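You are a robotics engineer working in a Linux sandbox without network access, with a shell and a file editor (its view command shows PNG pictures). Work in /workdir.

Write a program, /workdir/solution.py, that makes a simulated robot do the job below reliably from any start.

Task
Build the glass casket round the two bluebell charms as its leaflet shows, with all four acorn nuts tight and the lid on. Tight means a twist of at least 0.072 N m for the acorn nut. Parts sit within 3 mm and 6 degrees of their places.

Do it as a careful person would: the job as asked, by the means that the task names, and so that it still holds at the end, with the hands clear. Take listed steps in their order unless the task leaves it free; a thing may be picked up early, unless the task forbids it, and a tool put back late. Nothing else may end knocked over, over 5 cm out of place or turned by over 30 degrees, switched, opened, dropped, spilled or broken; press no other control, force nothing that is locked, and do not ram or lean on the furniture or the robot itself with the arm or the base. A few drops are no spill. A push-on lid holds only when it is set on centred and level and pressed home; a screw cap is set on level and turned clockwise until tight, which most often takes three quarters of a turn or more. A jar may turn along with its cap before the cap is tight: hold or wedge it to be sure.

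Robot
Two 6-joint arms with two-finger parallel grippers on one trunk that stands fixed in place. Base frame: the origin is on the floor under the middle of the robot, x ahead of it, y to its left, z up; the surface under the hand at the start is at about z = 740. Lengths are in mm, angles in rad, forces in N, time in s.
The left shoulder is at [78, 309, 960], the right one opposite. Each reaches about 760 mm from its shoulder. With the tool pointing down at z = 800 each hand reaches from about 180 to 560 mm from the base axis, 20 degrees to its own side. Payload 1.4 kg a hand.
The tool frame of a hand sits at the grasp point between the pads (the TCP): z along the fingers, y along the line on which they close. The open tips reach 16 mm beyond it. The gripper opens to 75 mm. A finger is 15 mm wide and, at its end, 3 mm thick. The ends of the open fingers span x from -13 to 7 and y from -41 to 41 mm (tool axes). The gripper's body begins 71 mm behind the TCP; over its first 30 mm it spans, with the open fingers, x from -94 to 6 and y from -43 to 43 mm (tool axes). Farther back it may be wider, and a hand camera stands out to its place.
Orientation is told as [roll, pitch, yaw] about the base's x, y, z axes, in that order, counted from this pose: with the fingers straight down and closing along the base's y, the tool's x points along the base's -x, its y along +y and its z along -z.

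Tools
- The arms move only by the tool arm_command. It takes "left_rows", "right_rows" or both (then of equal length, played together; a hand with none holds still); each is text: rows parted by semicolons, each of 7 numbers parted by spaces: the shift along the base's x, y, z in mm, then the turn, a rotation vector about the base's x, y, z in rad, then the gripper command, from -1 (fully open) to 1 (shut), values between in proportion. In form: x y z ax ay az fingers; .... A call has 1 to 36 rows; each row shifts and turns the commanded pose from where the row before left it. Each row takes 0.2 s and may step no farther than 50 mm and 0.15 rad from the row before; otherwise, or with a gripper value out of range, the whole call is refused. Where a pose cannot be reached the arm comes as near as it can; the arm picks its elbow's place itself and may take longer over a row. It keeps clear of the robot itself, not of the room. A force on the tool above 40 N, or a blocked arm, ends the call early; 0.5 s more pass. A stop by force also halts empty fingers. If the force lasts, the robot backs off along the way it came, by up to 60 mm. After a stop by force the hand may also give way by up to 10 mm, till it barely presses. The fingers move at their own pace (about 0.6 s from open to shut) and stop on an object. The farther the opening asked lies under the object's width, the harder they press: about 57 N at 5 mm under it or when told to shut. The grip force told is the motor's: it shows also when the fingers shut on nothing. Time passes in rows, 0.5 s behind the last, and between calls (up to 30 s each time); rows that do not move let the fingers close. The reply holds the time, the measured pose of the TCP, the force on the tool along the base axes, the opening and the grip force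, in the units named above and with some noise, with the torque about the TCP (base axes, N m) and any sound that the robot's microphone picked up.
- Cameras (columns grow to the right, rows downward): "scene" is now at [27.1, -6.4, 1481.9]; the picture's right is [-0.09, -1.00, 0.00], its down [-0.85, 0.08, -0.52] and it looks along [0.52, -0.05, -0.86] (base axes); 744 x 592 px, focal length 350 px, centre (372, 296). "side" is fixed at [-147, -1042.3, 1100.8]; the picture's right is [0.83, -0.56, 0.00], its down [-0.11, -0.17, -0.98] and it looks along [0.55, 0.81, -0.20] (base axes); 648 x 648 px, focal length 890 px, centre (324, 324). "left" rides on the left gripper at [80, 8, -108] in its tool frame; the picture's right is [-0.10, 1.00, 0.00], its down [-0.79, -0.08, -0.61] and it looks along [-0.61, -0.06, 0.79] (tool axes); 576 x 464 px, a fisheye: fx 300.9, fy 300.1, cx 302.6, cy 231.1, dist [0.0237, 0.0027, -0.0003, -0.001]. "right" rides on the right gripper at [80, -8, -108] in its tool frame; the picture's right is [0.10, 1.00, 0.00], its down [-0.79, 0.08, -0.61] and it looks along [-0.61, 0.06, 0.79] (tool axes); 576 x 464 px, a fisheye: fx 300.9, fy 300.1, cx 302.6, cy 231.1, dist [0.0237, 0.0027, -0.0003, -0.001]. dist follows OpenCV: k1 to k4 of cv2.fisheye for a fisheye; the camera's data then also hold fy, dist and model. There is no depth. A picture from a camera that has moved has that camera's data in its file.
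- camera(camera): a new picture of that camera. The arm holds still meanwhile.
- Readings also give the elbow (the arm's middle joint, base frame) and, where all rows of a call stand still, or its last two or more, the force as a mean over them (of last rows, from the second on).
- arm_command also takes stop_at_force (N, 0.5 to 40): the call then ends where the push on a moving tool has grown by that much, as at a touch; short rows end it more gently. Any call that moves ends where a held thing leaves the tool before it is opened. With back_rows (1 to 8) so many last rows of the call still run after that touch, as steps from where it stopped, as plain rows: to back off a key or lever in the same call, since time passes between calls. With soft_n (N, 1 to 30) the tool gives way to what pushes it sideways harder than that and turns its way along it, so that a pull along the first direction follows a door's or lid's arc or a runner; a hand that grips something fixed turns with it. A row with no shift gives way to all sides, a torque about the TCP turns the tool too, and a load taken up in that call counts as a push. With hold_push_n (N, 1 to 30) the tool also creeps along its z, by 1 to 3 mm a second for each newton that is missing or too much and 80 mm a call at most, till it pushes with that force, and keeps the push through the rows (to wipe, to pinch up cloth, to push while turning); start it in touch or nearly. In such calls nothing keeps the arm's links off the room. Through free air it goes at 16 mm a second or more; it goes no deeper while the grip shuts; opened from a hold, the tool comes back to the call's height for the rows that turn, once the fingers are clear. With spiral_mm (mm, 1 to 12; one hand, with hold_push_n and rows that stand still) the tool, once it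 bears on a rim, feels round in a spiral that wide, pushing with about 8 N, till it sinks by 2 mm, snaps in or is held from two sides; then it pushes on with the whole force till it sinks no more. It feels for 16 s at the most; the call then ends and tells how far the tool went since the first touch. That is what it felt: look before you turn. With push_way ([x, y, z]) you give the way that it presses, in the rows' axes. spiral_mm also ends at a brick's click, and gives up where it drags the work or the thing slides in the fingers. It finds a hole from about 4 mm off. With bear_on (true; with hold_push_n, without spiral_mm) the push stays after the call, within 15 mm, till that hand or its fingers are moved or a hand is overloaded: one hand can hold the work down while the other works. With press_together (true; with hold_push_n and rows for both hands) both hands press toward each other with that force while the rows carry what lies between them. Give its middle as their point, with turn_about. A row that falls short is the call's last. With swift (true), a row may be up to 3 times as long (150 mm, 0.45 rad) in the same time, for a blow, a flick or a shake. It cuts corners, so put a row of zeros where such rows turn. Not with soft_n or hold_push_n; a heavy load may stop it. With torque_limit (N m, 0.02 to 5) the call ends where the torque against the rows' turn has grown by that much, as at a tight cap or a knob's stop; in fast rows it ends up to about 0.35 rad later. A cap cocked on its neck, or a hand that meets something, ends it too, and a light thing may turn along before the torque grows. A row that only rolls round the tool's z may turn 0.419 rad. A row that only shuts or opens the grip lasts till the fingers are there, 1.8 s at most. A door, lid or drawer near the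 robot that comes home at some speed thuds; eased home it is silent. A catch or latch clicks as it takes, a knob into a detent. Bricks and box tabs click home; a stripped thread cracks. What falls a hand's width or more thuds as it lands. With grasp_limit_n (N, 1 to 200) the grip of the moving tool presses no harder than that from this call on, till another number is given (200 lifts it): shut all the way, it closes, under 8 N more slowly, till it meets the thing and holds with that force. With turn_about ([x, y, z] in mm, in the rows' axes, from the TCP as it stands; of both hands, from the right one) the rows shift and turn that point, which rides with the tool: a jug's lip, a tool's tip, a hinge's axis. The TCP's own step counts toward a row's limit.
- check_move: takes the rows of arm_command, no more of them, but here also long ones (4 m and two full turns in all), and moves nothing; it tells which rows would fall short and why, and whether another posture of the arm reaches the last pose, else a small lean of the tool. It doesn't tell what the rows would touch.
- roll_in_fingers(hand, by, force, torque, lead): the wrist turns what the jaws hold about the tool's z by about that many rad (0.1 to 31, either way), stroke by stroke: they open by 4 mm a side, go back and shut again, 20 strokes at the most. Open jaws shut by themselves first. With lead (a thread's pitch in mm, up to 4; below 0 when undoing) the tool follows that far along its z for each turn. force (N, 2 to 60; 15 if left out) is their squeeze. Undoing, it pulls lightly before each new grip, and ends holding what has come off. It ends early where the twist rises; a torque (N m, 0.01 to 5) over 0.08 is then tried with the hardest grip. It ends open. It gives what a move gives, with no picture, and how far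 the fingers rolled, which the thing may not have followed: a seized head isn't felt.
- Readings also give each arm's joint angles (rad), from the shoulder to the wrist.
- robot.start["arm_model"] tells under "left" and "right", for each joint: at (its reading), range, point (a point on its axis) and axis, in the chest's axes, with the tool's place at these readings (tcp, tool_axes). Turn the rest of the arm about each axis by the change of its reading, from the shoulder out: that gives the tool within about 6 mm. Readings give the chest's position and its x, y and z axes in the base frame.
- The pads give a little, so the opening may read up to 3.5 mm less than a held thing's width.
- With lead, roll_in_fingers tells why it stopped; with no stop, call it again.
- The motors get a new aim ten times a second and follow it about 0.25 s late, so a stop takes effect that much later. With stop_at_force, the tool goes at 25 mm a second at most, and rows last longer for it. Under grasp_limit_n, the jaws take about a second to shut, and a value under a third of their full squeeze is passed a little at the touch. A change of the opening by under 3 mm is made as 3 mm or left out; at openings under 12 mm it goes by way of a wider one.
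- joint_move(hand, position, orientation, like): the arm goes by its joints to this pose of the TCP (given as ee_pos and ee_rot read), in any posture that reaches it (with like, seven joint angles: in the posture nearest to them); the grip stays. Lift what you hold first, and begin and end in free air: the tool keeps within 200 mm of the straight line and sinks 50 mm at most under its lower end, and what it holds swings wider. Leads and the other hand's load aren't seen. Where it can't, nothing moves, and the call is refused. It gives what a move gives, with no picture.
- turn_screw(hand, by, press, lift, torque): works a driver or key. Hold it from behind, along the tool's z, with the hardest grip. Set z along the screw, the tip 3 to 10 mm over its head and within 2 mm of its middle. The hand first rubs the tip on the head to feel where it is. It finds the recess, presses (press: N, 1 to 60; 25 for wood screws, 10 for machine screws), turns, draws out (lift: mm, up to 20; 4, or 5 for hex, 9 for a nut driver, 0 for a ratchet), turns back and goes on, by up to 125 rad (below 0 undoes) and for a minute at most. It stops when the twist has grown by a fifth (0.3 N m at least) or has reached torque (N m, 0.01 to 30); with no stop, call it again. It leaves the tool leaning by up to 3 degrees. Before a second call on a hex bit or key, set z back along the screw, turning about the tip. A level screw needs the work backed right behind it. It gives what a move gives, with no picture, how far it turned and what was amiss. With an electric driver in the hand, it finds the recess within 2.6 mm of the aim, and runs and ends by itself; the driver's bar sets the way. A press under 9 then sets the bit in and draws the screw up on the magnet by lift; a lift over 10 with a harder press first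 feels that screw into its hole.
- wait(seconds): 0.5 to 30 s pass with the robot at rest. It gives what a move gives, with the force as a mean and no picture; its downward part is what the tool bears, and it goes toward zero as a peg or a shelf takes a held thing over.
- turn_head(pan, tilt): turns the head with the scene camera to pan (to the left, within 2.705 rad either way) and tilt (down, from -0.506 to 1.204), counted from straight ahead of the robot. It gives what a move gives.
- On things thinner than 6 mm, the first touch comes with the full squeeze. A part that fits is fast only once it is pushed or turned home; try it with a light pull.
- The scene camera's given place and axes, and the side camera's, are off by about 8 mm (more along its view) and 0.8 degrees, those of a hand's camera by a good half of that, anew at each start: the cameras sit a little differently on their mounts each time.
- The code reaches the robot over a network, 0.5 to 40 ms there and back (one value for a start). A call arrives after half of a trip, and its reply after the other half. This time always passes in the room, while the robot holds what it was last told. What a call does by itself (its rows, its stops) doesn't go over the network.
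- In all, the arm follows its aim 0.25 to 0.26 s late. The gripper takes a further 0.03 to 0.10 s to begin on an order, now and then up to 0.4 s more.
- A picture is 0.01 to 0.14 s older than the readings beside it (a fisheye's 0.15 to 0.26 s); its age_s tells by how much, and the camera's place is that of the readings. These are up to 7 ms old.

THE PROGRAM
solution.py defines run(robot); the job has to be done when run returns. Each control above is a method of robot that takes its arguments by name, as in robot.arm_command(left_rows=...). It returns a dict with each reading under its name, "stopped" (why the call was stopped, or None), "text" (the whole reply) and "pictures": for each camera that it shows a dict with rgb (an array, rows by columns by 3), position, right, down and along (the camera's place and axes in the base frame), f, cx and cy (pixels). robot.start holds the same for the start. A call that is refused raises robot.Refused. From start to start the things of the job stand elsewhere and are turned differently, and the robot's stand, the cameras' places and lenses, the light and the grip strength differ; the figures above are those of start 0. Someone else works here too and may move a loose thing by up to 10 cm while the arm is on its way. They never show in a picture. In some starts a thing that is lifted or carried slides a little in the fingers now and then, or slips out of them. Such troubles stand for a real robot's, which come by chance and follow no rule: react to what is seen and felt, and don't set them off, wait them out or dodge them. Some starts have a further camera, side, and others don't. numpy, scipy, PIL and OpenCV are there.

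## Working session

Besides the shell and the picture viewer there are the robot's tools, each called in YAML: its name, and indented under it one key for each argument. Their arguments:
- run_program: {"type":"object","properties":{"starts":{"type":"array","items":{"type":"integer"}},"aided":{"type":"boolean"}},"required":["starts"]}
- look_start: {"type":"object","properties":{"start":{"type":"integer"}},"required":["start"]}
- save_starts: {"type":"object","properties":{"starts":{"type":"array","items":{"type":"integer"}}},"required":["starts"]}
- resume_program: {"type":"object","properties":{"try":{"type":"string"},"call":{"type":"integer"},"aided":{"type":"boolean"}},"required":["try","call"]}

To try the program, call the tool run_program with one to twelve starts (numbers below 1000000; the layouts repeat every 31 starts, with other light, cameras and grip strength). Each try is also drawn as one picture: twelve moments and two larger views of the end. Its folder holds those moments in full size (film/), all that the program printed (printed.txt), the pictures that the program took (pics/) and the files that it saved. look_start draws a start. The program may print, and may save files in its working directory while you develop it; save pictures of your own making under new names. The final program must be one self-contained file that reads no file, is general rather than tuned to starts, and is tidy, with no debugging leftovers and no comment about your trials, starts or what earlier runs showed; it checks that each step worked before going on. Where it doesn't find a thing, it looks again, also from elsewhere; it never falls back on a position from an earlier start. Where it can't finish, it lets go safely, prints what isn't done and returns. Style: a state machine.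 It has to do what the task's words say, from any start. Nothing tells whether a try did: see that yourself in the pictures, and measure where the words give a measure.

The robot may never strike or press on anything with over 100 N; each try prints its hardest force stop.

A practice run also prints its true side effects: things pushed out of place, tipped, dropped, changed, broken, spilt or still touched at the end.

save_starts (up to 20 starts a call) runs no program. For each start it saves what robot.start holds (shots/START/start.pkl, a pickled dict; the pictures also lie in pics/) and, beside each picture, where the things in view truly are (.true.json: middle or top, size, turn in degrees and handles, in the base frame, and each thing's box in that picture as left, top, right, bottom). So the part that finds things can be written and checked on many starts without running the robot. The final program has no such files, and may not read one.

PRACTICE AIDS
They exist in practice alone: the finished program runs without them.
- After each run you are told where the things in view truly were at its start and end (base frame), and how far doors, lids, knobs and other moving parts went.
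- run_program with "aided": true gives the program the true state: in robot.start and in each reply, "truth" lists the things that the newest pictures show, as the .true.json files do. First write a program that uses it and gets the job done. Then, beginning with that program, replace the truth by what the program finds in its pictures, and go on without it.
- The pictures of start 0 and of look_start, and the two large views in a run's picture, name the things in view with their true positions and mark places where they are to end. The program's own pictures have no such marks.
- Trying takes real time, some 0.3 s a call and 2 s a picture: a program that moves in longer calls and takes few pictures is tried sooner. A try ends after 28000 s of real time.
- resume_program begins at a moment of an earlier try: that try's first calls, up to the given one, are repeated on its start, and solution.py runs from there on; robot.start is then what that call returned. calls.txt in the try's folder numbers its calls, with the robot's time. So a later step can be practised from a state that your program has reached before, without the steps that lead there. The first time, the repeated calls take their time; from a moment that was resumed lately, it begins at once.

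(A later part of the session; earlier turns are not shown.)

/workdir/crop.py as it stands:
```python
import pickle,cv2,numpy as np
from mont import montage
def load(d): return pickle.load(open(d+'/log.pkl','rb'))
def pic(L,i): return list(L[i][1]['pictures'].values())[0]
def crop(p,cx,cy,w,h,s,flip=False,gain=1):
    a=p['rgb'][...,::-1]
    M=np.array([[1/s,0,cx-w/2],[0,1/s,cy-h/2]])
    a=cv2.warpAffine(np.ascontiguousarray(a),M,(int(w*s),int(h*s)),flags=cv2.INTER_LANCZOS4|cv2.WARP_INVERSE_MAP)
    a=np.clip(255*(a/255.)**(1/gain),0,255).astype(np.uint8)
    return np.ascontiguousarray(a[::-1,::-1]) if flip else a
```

View /workdir/pics/m.png

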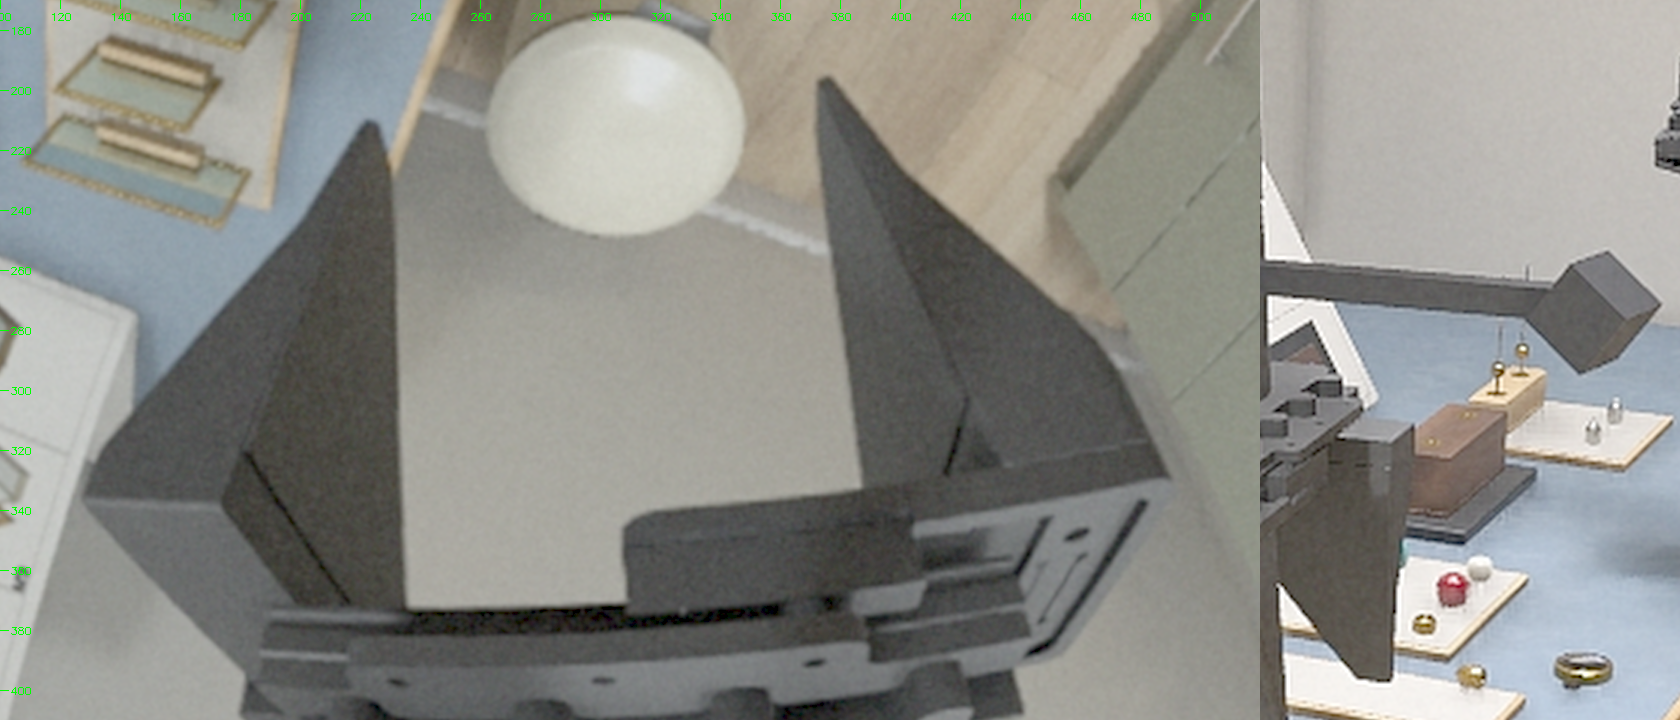

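```bash
cd /workdir && ls -la . dev runs && cat dev/base0.py
```

```text
.:
total 88
drwxr-xr-x  7 agent agent 4096 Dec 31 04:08 .
drwxr-xr-x 22 root  root  4096 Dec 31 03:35 ..
-rw-r--r--  1 agent agent  870 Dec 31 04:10 an4.py
-rw-r--r--  1 agent agent 1527 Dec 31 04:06 cal1.py
-rw-r--r--  1 agent agent 2335 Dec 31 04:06 cal2.py
-rw-r--r--  1 agent agent  523 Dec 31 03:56 crop.py
drwxr-xr-x  2 agent agent 4096 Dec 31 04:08 dev
-rw-r--r--  1 agent agent 1662 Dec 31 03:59 g_base.pkl
-rw-r--r--  1 agent agent 1919 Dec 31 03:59 g_base.py
-rw-r--r--  1 agent agent 3026 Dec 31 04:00 g_rest.py
-rw-r--r--  1 agent agent  809 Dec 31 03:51 kin.py
-rw-r--r--  1 agent agent  835 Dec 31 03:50 lst.py
-rw-r--r--  1 agent agent  887 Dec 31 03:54 mont.py
drwxr-xr-x  2 agent agent 4096 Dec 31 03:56 pics
drwxr-xr-x  9 agent agent 4096 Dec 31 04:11 runs
drwxr-xr-x 33 agent agent 4096 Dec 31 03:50 shots
-rw-r--r--  1 agent agent  512 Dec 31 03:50 show.py
-rw-r--r--  1 agent agent 4159 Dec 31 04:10 solution.py
drwxr-xr-x  3 agent agent 4096 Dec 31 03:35 start0
-rw-r--r--  1 agent agent  323 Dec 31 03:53 t.py

dev:
total 40
drwxr-xr-x 2 agent agent 4096 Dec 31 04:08 .
drwxr-xr-x 7 agent agent 4096 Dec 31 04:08 ..
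-rw-r--r-- 1 agent agent 3622 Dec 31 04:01 base0.py
-rw-r--r-- 1 agent agent  770 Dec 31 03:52 e1.py
-rw-r--r-- 1 agent agent 2612 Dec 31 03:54 e2.py
-rw-r--r-- 1 agent agent 1965 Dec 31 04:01 e3.py
-rw-r--r-- 1 agent agent  537 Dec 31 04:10 e4.py
-rw-r--r-- 1 agent agent 6646 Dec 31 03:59 fit0.py
-rw-r--r-- 1 agent agent 2234 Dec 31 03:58 vis0.py

runs:
total 36
drwxr-xr-x 9 agent agent 4096 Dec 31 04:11 .
drwxr-xr-x 7 agent agent 4096 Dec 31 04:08 ..
drwxr-xr-x 3 agent agent 4096 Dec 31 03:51 003_start3
drwxr-xr-x 4 agent agent 4096 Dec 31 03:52 004_start3
drwxr-xr-x 4 agent agent 4096 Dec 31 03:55 005_start3
drwxr-xr-x 4 agent agent 4096 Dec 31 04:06 006_start3
drwxr-xr-x 4 agent agent 4096 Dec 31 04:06 006_start8
drwxr-xr-x 4 agent agent 4096 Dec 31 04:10 007_start8
drwxr-xr-x 4 agent agent 4096 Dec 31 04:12 008_start8
import numpy as np, pickle, time, os
from scipy.spatial.transform import Rotation as Rot
np.set_printoptions(precision=2,suppress=True,linewidth=160)
R0=np.diag([-1.,1,-1])
def rpy(r,p,y): return Rot.from_euler('xyz',[r,p,y]).as_matrix()@R0
def rv(v): return Rot.from_rotvec(v).as_matrix()
def lg(R): return Rot.from_matrix(R).as_rotvec()
D=np.radians
class Bot:
    def __init__(s,robot):
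        s.r=robot; s.last=robot.start; s.log=[]; s.grip={'left':-1,'right':-1}
        s.cmd={h:s.pose(h) for h in('left','right')}
    def pose(s,h):
        return np.array(s.last[h+'_ee_pos']),rpy(*s.last[h+'_ee_rot'])
    def rec(s,tag,rep):
        s.last=rep
        s.log.append((tag,{k:v for k,v in rep.items()},{h:(s.cmd[h][0].copy(),s.cmd[h][1].copy()) for h in s.cmd}))
        return rep
    def go(s,h,p,R,g=None,step=40,astep=.12,hold=1,**kw):
        if g is not None: s.grip[h]=g
        p0,R_0=s.cmd[h]; d=np.array(p,float)-p0; w=lg(R@R_0.T)
        n=int(max(1,np.ceil(np.linalg.norm(d)/step),np.ceil(np.linalg.norm(w)/astep)))
        row=' '.join('%.4f'%x for x in [*(d/n),*(w/n),s.grip[h]])
        rows=[row]*n+['0 0 0 0 0 0 %.3f'%s.grip[h]]*hold
        s.cmd[h]=(np.array(p,float),R)
        while rows:
            rep=s.r.arm_command(**{h+'_rows':';'.join(rows[:36])},**kw); rows=rows[36:]
        s.rec('go',rep)
        pm,Rm=s.pose(h)
        print(h,'t',rep['time'],'cmd',np.array(p),'err',pm-p,np.degrees(lg(Rm@R.T)),'F',rep[h+'_force'],'gap',rep[h+'_finger_gap'],rep['stopped'],list(rep.get('pictures',{})))
        return rep
    def cam(s,c,tag=''):
        return s.rec('cam_'+c+tag,s.r.camera(camera=c))
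    def save(s,n='log.pkl'):
        pickle.dump(s.log,open(n,'wb'))

SIDE={'left':1,'right':-1}
QLO=np.array([-2.583,-1.535,0.035,-1.535,0.035,-2.059]); QHI=np.array([3.019,2.059,3.054,1.535,3.106,2.059])
def Rz(a): return rv([0,0,a])
def Ry(a): return rv([0,a,0])
def Rx(a): return rv([a,0,0])
def fk(h,q):
    s=SIDE[h]
    R=Rz(-s*q[0]); p=np.array([60,300.*s,960])+R@[20,0,0]
    R=R@Ry(q[1]); p=p+R@[0,0,264]
    R=R@Ry(q[2]-np.pi/2); p=p+R@[245,0,60]
    R=R@Ry(q[3]-np.pi/2); p=p+R@[0,0,-74]
    R=R@Rx(s*(q[4]-np.pi/2))@Rz(s*q[5]); p=p+R@[-44,0,-166.3]
    return p,R@R0
def ik(h,p,R):
    s=SIDE[h]
    w=np.array(p)+R@[-44,0,-166.3]-[60,300.*s,960]
    az=np.arctan2(w[1],w[0]); M=Rz(-az)@R@R0
    r=np.hypot(w[0],w[1])-20
    up=M[:,2]; pit=np.arctan2(up[0],up[2]); rol=np.arcsin(-up[1])
    N=(Ry(pit)@Rx(rol)).T@M; yaw=np.arctan2(N[1,0],N[0,0])
    x,z=r+74*np.sin(pit),w[2]+74*np.cos(pit)
    L1,L2=264.,np.hypot(245,60); d=np.hypot(x,z)
    c=(d*d-L1*L1-L2*L2)/(2*L1*L2)
    e=np.arccos(np.clip(c,-1,1))
    q2=np.arctan2(x,z)-np.arctan2(L2*np.sin(e),L1+L2*np.cos(e))
    q4=e+np.arctan2(60,245)
    q=np.array([-s*az,q2,q4,pit-q2-q4+np.pi,s*rol+np.pi/2,s*yaw])
    return q,L1+L2-d,min((q-QLO).min(),(QHI-q).min())
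def joints(rep,h): return np.array(rep[h+'_joint angles'])[[0,1,3,4,5,6]]
def jgo(b,h,p,R,g=None,hold=2,quiet=True):
    if g is not None: b.grip[h]=g
    p0,R_0=b.cmd[h]; q0=ik(h,p0,R_0)[0]; q1=ik(h,p,R)[0]
    n=int(max(1,np.ceil(np.linalg.norm(p-p0)/30),np.ceil(np.linalg.norm(lg(R@R_0.T))/.1),np.ceil(abs(q1-q0).max()/.15)))
    rows=[]
    for i in range(1,n+1):
        p1,R1=fk(h,q0+(q1-q0)*i/n)
        rows.append(' '.join('%.5f'%x for x in [*(p1-p0),*lg(R1@R_0.T),b.grip[h]])); p0,R_0=p1,R1
    rows+=['0 0 0 0 0 0 %.3f'%b.grip[h]]*hold
    b.cmd[h]=(p0,R_0)
    while rows:
        rep=b.r.arm_command(**{h+'_rows':';'.join(rows[:36])}); rows=rows[36:]
    b.rec('go',rep)
    if rep['stopped'] or not quiet: print(h,rep['stopped'],b.pose(h)[0]-p0)
```

```bash
cd /workdir && cat dev/vis0.py dev/fit0.py g_base.py g_rest.py
```

```text
import cv2, numpy as np
from scipy.spatial.transform import Rotation as Rot
from scipy.ndimage import map_coordinates
def rv(v): return Rot.from_rotvec(v).as_matrix()
def lg(R): return Rot.from_matrix(R).as_rotvec()
def pose(R=None,p=(0,0,0)):
    T=np.eye(4); T[:3,3]=p
    if R is not None: T[:3,:3]=R
    return T
def inv(T): return pose(T[:3,:3].T,-T[:3,:3].T@T[:3,3])
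def app(T,P): return np.asarray(P,float)@T[:3,:3].T+T[:3,3]
def flat(x,y,z,a): return pose(rv([0,0,a]),(x,y,z))
def delta(v): return pose(rv(v[3:]),v[:3])
class View:
    def __init__(s,p):
        s.rgb=p['rgb']; s.fx=p['f']; s.fy=p.get('fy',p['f']); s.cx=p['cx']; s.cy=p['cy']; s.k=p.get('dist')
        R=np.array([p['right'],p['down'],p['along']],float).T
        s.T=pose(Rot.from_matrix(R).as_matrix(),p['position'])
        s.h,s.w=s.rgb.shape[:2]
        s.img=cv2.GaussianBlur(s.rgb.astype(np.float32),(0,0),0.6)
    def proj(s,P):
        x,y,z=P[...,0],P[...,1],P[...,2]
        if s.k is None: m=1/np.maximum(z,1e-3)
        else:
            r=np.maximum(np.hypot(x,y),1e-9); t=np.arctan2(r,z); t2=np.minimum(t*t,2.5); k=s.k
            m=t*(1+t2*(k[0]+t2*(k[1]+t2*(k[2]+t2*k[3]))))/r
        return np.stack([s.cx+s.fx*x*m,s.cy+s.fy*y*m],-1)
    def ray(s,uv):
        uv=np.asarray(uv,float); x=(uv[...,0]-s.cx)/s.fx; y=(uv[...,1]-s.cy)/s.fy
        if s.k is None:
            d=np.stack([x,y,np.ones_like(x)],-1); return d/np.linalg.norm(d,axis=-1,keepdims=True)
        r=np.maximum(np.hypot(x,y),1e-9); t=r.copy(); k=s.k
        for _ in range(8):
            t2=t*t; t=r/(1+t2*(k[0]+t2*(k[1]+t2*(k[2]+t2*k[3]))))
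        return np.stack([x/r*np.sin(t),y/r*np.sin(t),np.cos(t)],-1)
    def sample(s,uv,img=None):
        img=s.img if img is None else img
        sh=uv.shape[:-1]; m=uv.reshape(-1,sh[-1],2).astype(np.float32)
        o=cv2.remap(img,m[...,0].copy(),m[...,1].copy(),cv2.INTER_LINEAR,borderMode=cv2.BORDER_REPLICATE)
        return o.reshape(sh+img.shape[2:])
    def ortho(s,Tco,xr,yr,z,res):
        X,Y=np.meshgrid(np.arange(xr[0],xr[1],res),np.arange(yr[0],yr[1],res))
        uv=s.proj(app(Tco,np.stack([X,Y,0*X+z],-1))).astype(np.float32)
        return cv2.remap(s.rgb,uv[...,0].copy(),uv[...,1].copy(),cv2.INTER_CUBIC)
class Model:
    def __init__(s):
        s.P=[];s.T=[];s.id=[];s.boxes=[];s.rods=[];s.n=0
    def line(s,a,b,n,trim=1.0):
        a=np.array(a,float);b=np.array(b,float);L=np.linalg.norm(b-a);t=(b-a)/L
        u=np.linspace(trim,L-trim,n) if n>1 else np.array([L/2])
        s.P.append(a+u[:,None]*t);s.T.append(np.tile(t,(n,1)));s.id.append(np.full(n,s.n));s.n+=1
    def loop(s,pts,z,ns,trim=1.):
        for i,a in enumerate(pts):
            n=ns[i%len(ns)]
            if n: s.line([*a,z],[*pts[(i+1)%len(pts)],z],n,trim)
    def rect(s,hx,hy,z,ns,trim=1.): s.loop([(-hx,-hy),(hx,-hy),(hx,hy),(-hx,hy)],z,ns,trim)
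    def circle(s,c,r,n):
        a=np.arange(n)*2*np.pi/n;u=np.c_[np.cos(a),np.sin(a),0*a]
        s.P.append(np.array(c)+r*u);s.T.append(np.c_[-u[:,1],u[:,0],0*a]);s.id.append(np.full(n,s.n));s.n+=1
    def box(s,a,b): s.boxes.append((np.minimum(a,b),np.maximum(a,b)))
    def rod(s,a,b,r,n): s.rods.append((np.array(a,float),np.array(b,float),r,n))
    def points(s,eye):
        P=list(s.P);T=list(s.T);I=list(s.id);k=s.n
        for a,b,r,n in s.rods:
            t=(b-a)/np.linalg.norm(b-a);c=a+np.linspace(0,1,n)[:,None]*(b-a)
            e=eye-a;e=e-t*(e@t);d=np.linalg.norm(e);e/=d;w=np.cross(t,e)
            for sg in(1,-1):
                P.append(c+r*(sg*w*np.sqrt(1-(r/d)**2)+e*r/d));T.append(np.tile(t,(n,1)));I.append(np.full(n,k));k+=1
        return np.vstack(P),np.vstack(T),np.concatenate(I)
    def visible(s,P,eye):
        if not s.boxes: return np.ones(len(P),bool)
        lo=np.array([b[0] for b in s.boxes])+.12;hi=np.array([b[1] for b in s.boxes])-.12
        d=eye-P;d=np.where(abs(d)<1e-6,1e-6,d)[:,None]
        a=(lo-P[:,None])/d;b=(hi-P[:,None])/d
        t0=np.minimum(a,b).max(2);t1=np.maximum(a,b).min(2)
        return ~((t1>np.maximum(t0,0))&(t0<1)).any(1)
def normals(v,T,P,Tn):
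    uv=v.proj(app(T,P));t=v.proj(app(T,P+.2*Tn))-uv;l=np.linalg.norm(t,axis=1,keepdims=True)+1e-9;t/=l
    return uv,np.c_[-t[:,1],t[:,0]],t,l[:,0]/.2
def search(v,uv,n,t,rng,sig):
    o=np.arange(-rng-1.5,rng+1.51,.5)
    g=uv[:,None]+o[None,:,None]*n[:,None]
    pr=(v.sample(g)+v.sample(g+t[:,None])+v.sample(g-t[:,None]))/3
    d=np.linalg.norm(pr[:,2:]-pr[:,:-2],axis=2);o=o[1:-1]
    pk=(d[:,1:-1]>=d[:,:-2])&(d[:,1:-1]>d[:,2:]);c=d[:,1:-1]
    sc=pk*c/(c+15)*np.exp(-.5*(o[1:-1]/sig)**2)
    j=sc.argmax(1);i=np.arange(len(j));a,b,c=d[i,j],d[i,j+1],d[i,j+2]
    off=o[j+1]+.25*(a-c)/np.minimum(a-2*b+c,-1e-6)
    return off,b*(sc[i,j]>0)
def free(v,uv):
    u=np.clip(np.round(uv).astype(int),0,[v.w-1,v.h-1])
    ok=(uv[:,0]>3)&(uv[:,0]<v.w-4)&(uv[:,1]>3)&(uv[:,1]<v.h-4)
    return ok&~v.mask[u[:,1],u[:,0]]
def dark_mask(v):
    a=v.img;m=((a.max(2)<75)&(a.max(2)-a.min(2)<16)).astype(np.uint8)
    m=cv2.morphologyEx(m,cv2.MORPH_OPEN,np.ones((3,3)))
    n,l=cv2.connectedComponents(m);keep=np.unique(l[-3:]);keep=keep[keep>0]
    v.mask=cv2.dilate(np.isin(l,keep).astype(np.uint8),np.ones((9,9)))>0
def match(v,m,T,rng,sig):
    eye=inv(T)[:3,3];P,Tn,I=m.points(eye)
    uv,n,t,l=normals(v,T,P,Tn)
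    ok=m.visible(P,eye)&free(v,uv)&(l>.3)
    k=np.nonzero(ok)[0]
    off,st=search(v,uv[k],n[k],t[k],rng,sig)
    return k,P[k],uv[k]+off[:,None]*n[k],n[k],st,off
def refine(v,m,T,sched=((8,6),(6,4),(4,3),(3,2),(2,1.5),(2,1)),prior=(20,.15)):
    T0=T
    for rng,sig in sched:
        k,P,tg,n,st,off=match(v,m,T,rng,sig)
        w0=st/(st+15)*(st>4)
        for it in range(3):
            r=((v.proj(app(T,P))-tg)*n).sum(1)
            J=np.array([(((v.proj(app(T@delta(e*s),P))-tg)*n).sum(1)-r)/s for e,s in zip(np.eye(6),[.01]*3+[1e-4]*3)]).T
            w=w0/(1+(r/(sig*.4))**2)
            D=inv(T0)@T;e=np.r_[D[:3,3],lg(D[:3,:3])];W=np.diag([1/prior[0]**2]*3+[1/prior[1]**2]*3)*sig**2
            T=T@delta(-np.linalg.solve(J.T@(J*w[:,None])+W,J.T@(w*r)+W@e))
    k,P,tg,n,st,off=match(v,m,T,2,1)
    return T,float((st/(st+15)*np.exp(-.5*(off/.6)**2)).mean())
def coarse(v,m,T,R=40,angs=(-.08,-.04,0,.04,.08),scs=(.95,1,1.05)):
    gx=cv2.Sobel(v.img,cv2.CV_32F,1,0)/8;gy=cv2.Sobel(v.img,cv2.CV_32F,0,1)/8
    maps=[]
    for a in np.arange(8)*np.pi/8:
        d=np.linalg.norm(gx*np.cos(a)+gy*np.sin(a),axis=2);e=np.linalg.norm(-gx*np.sin(a)+gy*np.cos(a),axis=2)
        d=np.maximum(d-e,0);d=d/(d+8)*~v.mask
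        maps.append(np.pad(cv2.GaussianBlur(d.astype(np.float32),(0,0),1.2),R))
    out=[];c=T[:3,3];ax=c/np.linalg.norm(c)
    for a in angs:
      for sc in scs:
        T1=pose(rv(ax*a))@pose(None,c*(sc-1))@T
        eye=inv(T1)[:3,3];P,Tn,I=m.points(eye);uv,n,t,l=normals(v,T1,P,Tn)
        ok=m.visible(P,eye)&(uv[:,0]>0)&(uv[:,0]<v.w-1)&(uv[:,1]>0)&(uv[:,1]<v.h-1)
        b=np.round(np.arctan2(n[:,1],n[:,0])/(np.pi/8)).astype(int)%8;S=0
        for (x,y),bb in zip(np.round(uv[ok]).astype(int),b[ok]): S=S+maps[bb][y:y+2*R+1,x:x+2*R+1]
        j=np.unravel_index(S.argmax(),S.shape);u0=v.proj(T1[:3,3]);d0=v.ray(u0);d1=v.ray(u0+[j[1]-R,j[0]-R])
        out.append((S.max()/ok.sum(),pose(rv(np.cross(d0,d1)))@T1))
    out.sort(key=lambda o:-o[0]);return [o[1] for o in out]
def draw(v,m,T,box=None,s=4,gain=1.3):
    k,P,tg,n,st,off=match(v,m,T,2,1);uv=v.proj(app(T,P))
    if box is None: box=(*(uv.min(0)-10),*(uv.max(0)+10))
    x0,y0,x1,y1=box
    a=cv2.warpAffine(np.ascontiguousarray(v.rgb[...,::-1]),np.array([[1/s,0,x0],[0,1/s,y0]]),(int((x1-x0)*s),int((y1-y0)*s)),flags=cv2.INTER_CUBIC|cv2.WARP_INVERSE_MAP)
    a=(255*(a/255.)**(1/gain)).astype(np.uint8)
    for u,o,q in zip(uv,off,st): cv2.circle(a,tuple(np.round((u-[x0,y0])*s*8).astype(int)),8,(0,255,0) if abs(o)<.7 and q>4 else (0,0,255),-1,cv2.LINE_AA,3)
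    return a
def bundle(vs,Ts,build,par,freep,iters=5,rng=2,sig=1.2):
    from scipy.optimize import least_squares
    par=dict(par)
    for it in range(iters):
        m=build(par);M=[match(v,m,T,rng,sig) for v,T in zip(vs,Ts)]
        def res(x):
            mm=build({**par,**dict(zip(freep,x))});o=[]
            for i,(v,T,(k,P,tg,n,st,off)) in enumerate(zip(vs,Ts,M)):
                P=mm.points(inv(T)[:3,3])[0][k]
                o.append(((v.proj(app(T@delta(x[len(freep)+6*i:][:6]*[1,1,1,.01,.01,.01]),P))-tg)*n).sum(1)*np.sqrt(st/(st+15)*(st>4)))
            return np.r_[np.concatenate(o),.05*(x-x0)]
        x0=np.r_[[par[k] for k in freep],np.zeros(6*len(vs))]
        r=least_squares(res,x0,loss='cauchy',f_scale=.35,max_nfev=6)
        par.update(zip(freep,r.x))
        Ts=[T@delta(r.x[len(freep)+6*i:][:6]*[1,1,1,.01,.01,.01]) for i,T in enumerate(Ts)]
    sd=np.sqrt(np.diag(np.linalg.inv(r.jac.T@r.jac)))*.4
    print('rms',np.median(abs(r.fun)),' '.join(f'{k}={par[k]:.2f}({s:.2f})' for k,s in zip(freep,sd)))
    return par,Ts
exec(open('dev/vis0.py').read());exec(open('dev/fit0.py').read())
from crop import *
def base(g):
    m=Model();h=g['h'];H=g['H']
    m.box([-g['hx'],-g['hy'],0],[g['hx'],g['hy'],h]);m.rect(g['hx'],g['hy'],h-g['ch'],[20,14],3)
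    for sx in(1,-1):
      for sy in(1,-1):
        S=np.array([sx,sy,1]);c=np.array([g['px'],g['py']]);o=g['po'];i=g['pi'];s=g['sw'];d=g['sd']
        pts=[(o,o),(-i,o),(-i,s),(-d,s),(-d,-s),(-i,-s),(-i,-i),(-s,-i),(-s,-d),(s,-d),(s,-i),(o,-i)]
        pts=[(c+p)*S[:2] for p in pts]
        m.loop(pts,H,[5,2,1,1,1,2,2,1,1,1,2,5],1.2)
        for j in(0,1,2,5,6,7,10,11): m.line([*pts[j],h],[*pts[j],H],9,3)
        for a,b in(((-d,-d),(o,o)),((-i,s),(o,o)),((s,-i),(o,o)),((-i,-i),(-s,-s))):
            m.box(np.r_[c+a,h]*S,np.r_[c+b,H]*S)
        c2=np.array([g['qx'],g['qy']])
        m.rod(np.r_[c2,H+2]*S,np.r_[c2,g['top']-2.5]*S,g['r'],4)
        m.box(np.r_[c2-1.6,H]*S,np.r_[c2+1.6,g['top']]*S)
    for s in(1,-1):
        m.rod([-35,s*g['ry'],g['rz']],[35,s*g['ry'],g['rz']],g['rr'],14)
        m.rod([s*g['rx'],-17,g['rz']],[s*g['rx'],17,g['rz']],g['rr'],8)
    return m
g=dict(hx=65,hy=45,h=8,ch=.3,H=55,px=57,py=37,qx=57,qy=37,po=6,pi=6,sw=1.8,sd=2.6,r=2,top=67,rx=51,ry=31,rz=9,rr=1.2)
if __name__=='__main__':
    L=load('runs/005_start3');vs=[];Ts=[];W=flat(569,60,740,np.radians(93))
    for i in(3,5,7,9,11,13,15):
        v=View(pic(L,i));dark_mask(v);m=base(g)
        c=[refine(v,m,T) for T in coarse(v,m,inv(v.T)@W)[:5]]
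        T,s=max(c,key=lambda c:c[1]);vs.append(v);Ts.append(T)
        C=W@inv(T);print(i,round(s,2),(C[:3,3]-v.T[:3,3]).round(1),np.degrees(lg(C[:3,:3]@v.T[:3,:3].T)).round(1))
    g,Ts=bundle(vs,Ts,base,g,[k for k in g if k not in('hx','top','h')],6,3,2)
    g,Ts=bundle(vs,Ts,base,g,[k for k in g if k not in('hx','top','h')],3)
    pickle.dump((g,Ts),open('g_base.pkl','wb'))
    montage([draw(vs[i],base(g),Ts[i],s=3.3) for i in(0,1,3,5)],2)
exec(open('dev/vis0.py').read());exec(open('dev/fit0.py').read())
from crop import *
def rim(g):
    m=Model();t=4
    m.rect(g['hx'],g['hy'],t,[20,14],3);m.rect(g['ix'],g['iy'],t,[16,10],3)
    m.rect(g['hx'],g['hy'],g['z0'],[20,14],3);m.rect(g['ix'],g['iy'],g['z0'],[16,10],3)
    for s in(1,-1):
        m.box([-g['hx'],s*g['iy'],g['z0']],[g['hx'],s*g['hy'],t]);m.box([s*g['ix'],-g['hy'],g['z0']],[s*g['hx'],g['hy'],t])
        for u in(1,-1): m.circle([s*g['px'],u*g['py'],t],g['r'],8)
    return m
def lid(g):
    m=Model();x,y,c=g['hx'],g['hy'],g['c'];z1,z0=g['z1'],g['z0']
    pts=[(-x+c,-y),(x-c,-y),(x,-y+c),(x,y-c),(x-c,y),(-x+c,y),(-x,y-c),(-x,-y+c)]
    m.loop(pts,z1,[18,3,10,3],1.5);m.loop(pts,z0,[18,3,10,3],1.5);m.rect(g['ix'],g['iy'],z1,[16,10],3)
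    m.box([-x+c,-y,z0],[x-c,y,z1]);m.box([-x,-y+c,z0],[x,y-c,z1])
    m.box([-5,-5,14],[5,5,25]);m.circle([0,0,26],g['kt'],12);m.rod([0,0,g['kz']+2],[0,0,24],g['kr'],5)
    return m
def cushion(g):
    m=Model();x,y=g['hx'],g['hy']
    m.rect(x,y,12,[18,10],3);m.rect(x,y,g['z0'],[18,10],3);m.box([-x,-y,g['z0']],[x,y,12])
    m.circle([g['ax'],g['ay'],12],g['r'],24);m.circle([g['bx'],g['by'],12],g['r'],24)
    return m
def rack(g):
    m=Model()
    m.rect(g['hx'],g['hy'],8,[16,22],3);m.box([-g['hx'],-g['hy'],0],[g['hx'],g['hy'],8])
    for k,L in enumerate((34,54,34,54)):
        y=(k-1.5)*g['d']+g['y0'];t=g['t'];H=g['H'];f=g['f']
        for s in(1,-1):
            m.line([-L,y+s*t,H],[L,y+s*t,H],12,3);m.line([-L,y+s*t,H-f],[L,y+s*t,H-f],12,4)
            for u in(1,-1):
                m.line([u*L,y+s*t,10],[u*L,y+s*t,H],7,3);m.line([u*(L-f),y+s*t,10],[u*(L-f),y+s*t,H],7,4)
            a,b,z,l=g['g'],g['w'],g['rz'],g['rl']
            for yy,zz in((a,z),(b,z),(b,8)): m.line([-l,y+s*yy,zz],[l,y+s*yy,zz],8,2)
            m.box([-l,y+s*a,8],[l,y+s*b,z])
            m.box([s*L,y-t,8],[s*(L-f),y+t,H])
        m.box([-L,y-t,H-f],[L,y+t,H])
    return m
if __name__=='__main__':
  L=load('runs/005_start3');ims=[]
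  for b,g,fix,W,I in((rim,dict(hx=64,hy=44,ix=50,iy=30,z0=0,px=57,py=37,r=2.5),('hx',),flat(586,-115,757,np.radians(-81)),(42,44,46,49)),
    (lid,dict(hx=56,hy=36,c=8,z1=7,z0=4,ix=47,iy=27,kt=6,kr=7,kz=15),('hx','kz'),flat(398,-65,740,np.radians(165)),(49,51,53,18)),
    (cushion,dict(hx=49,hy=29,z0=0,ax=24,ay=0,bx=-24,by=0,r=18),('hx',),flat(460,72,740,np.radians(80)),(18,20,22)),
    (rack,dict(hx=65,hy=95,d=48,y0=0,t=1.5,H=53.5,f=3,g=2.2,w=7,rz=20,rl=28),('d',),flat(438,237,740,np.radians(-100)),(25,27,29,31))):
    vs=[];Ts=[]
    for i in I:
        v=View(pic(L,i));dark_mask(v);m=b(g)
        c=[refine(v,m,T) for T in coarse(v,m,inv(v.T)@W)[:5]]
        T,s=max(c,key=lambda c:c[1]);vs.append(v);Ts.append(T)
        C=W@inv(T);print(i,round(s,2),(C[:3,3]-v.T[:3,3]).round(1),np.degrees(lg(C[:3,:3]@v.T[:3,:3].T)).round(1))
    g,Ts=bundle(vs,Ts,b,g,[k for k in g if k not in fix],6,3,2)
    g,Ts=bundle(vs,Ts,b,g,[k for k in g if k not in fix],3)
    ims+=[draw(vs[i],b(g),Ts[i],s=2.2) for i in(1,2)]
  montage(ims,3)
```

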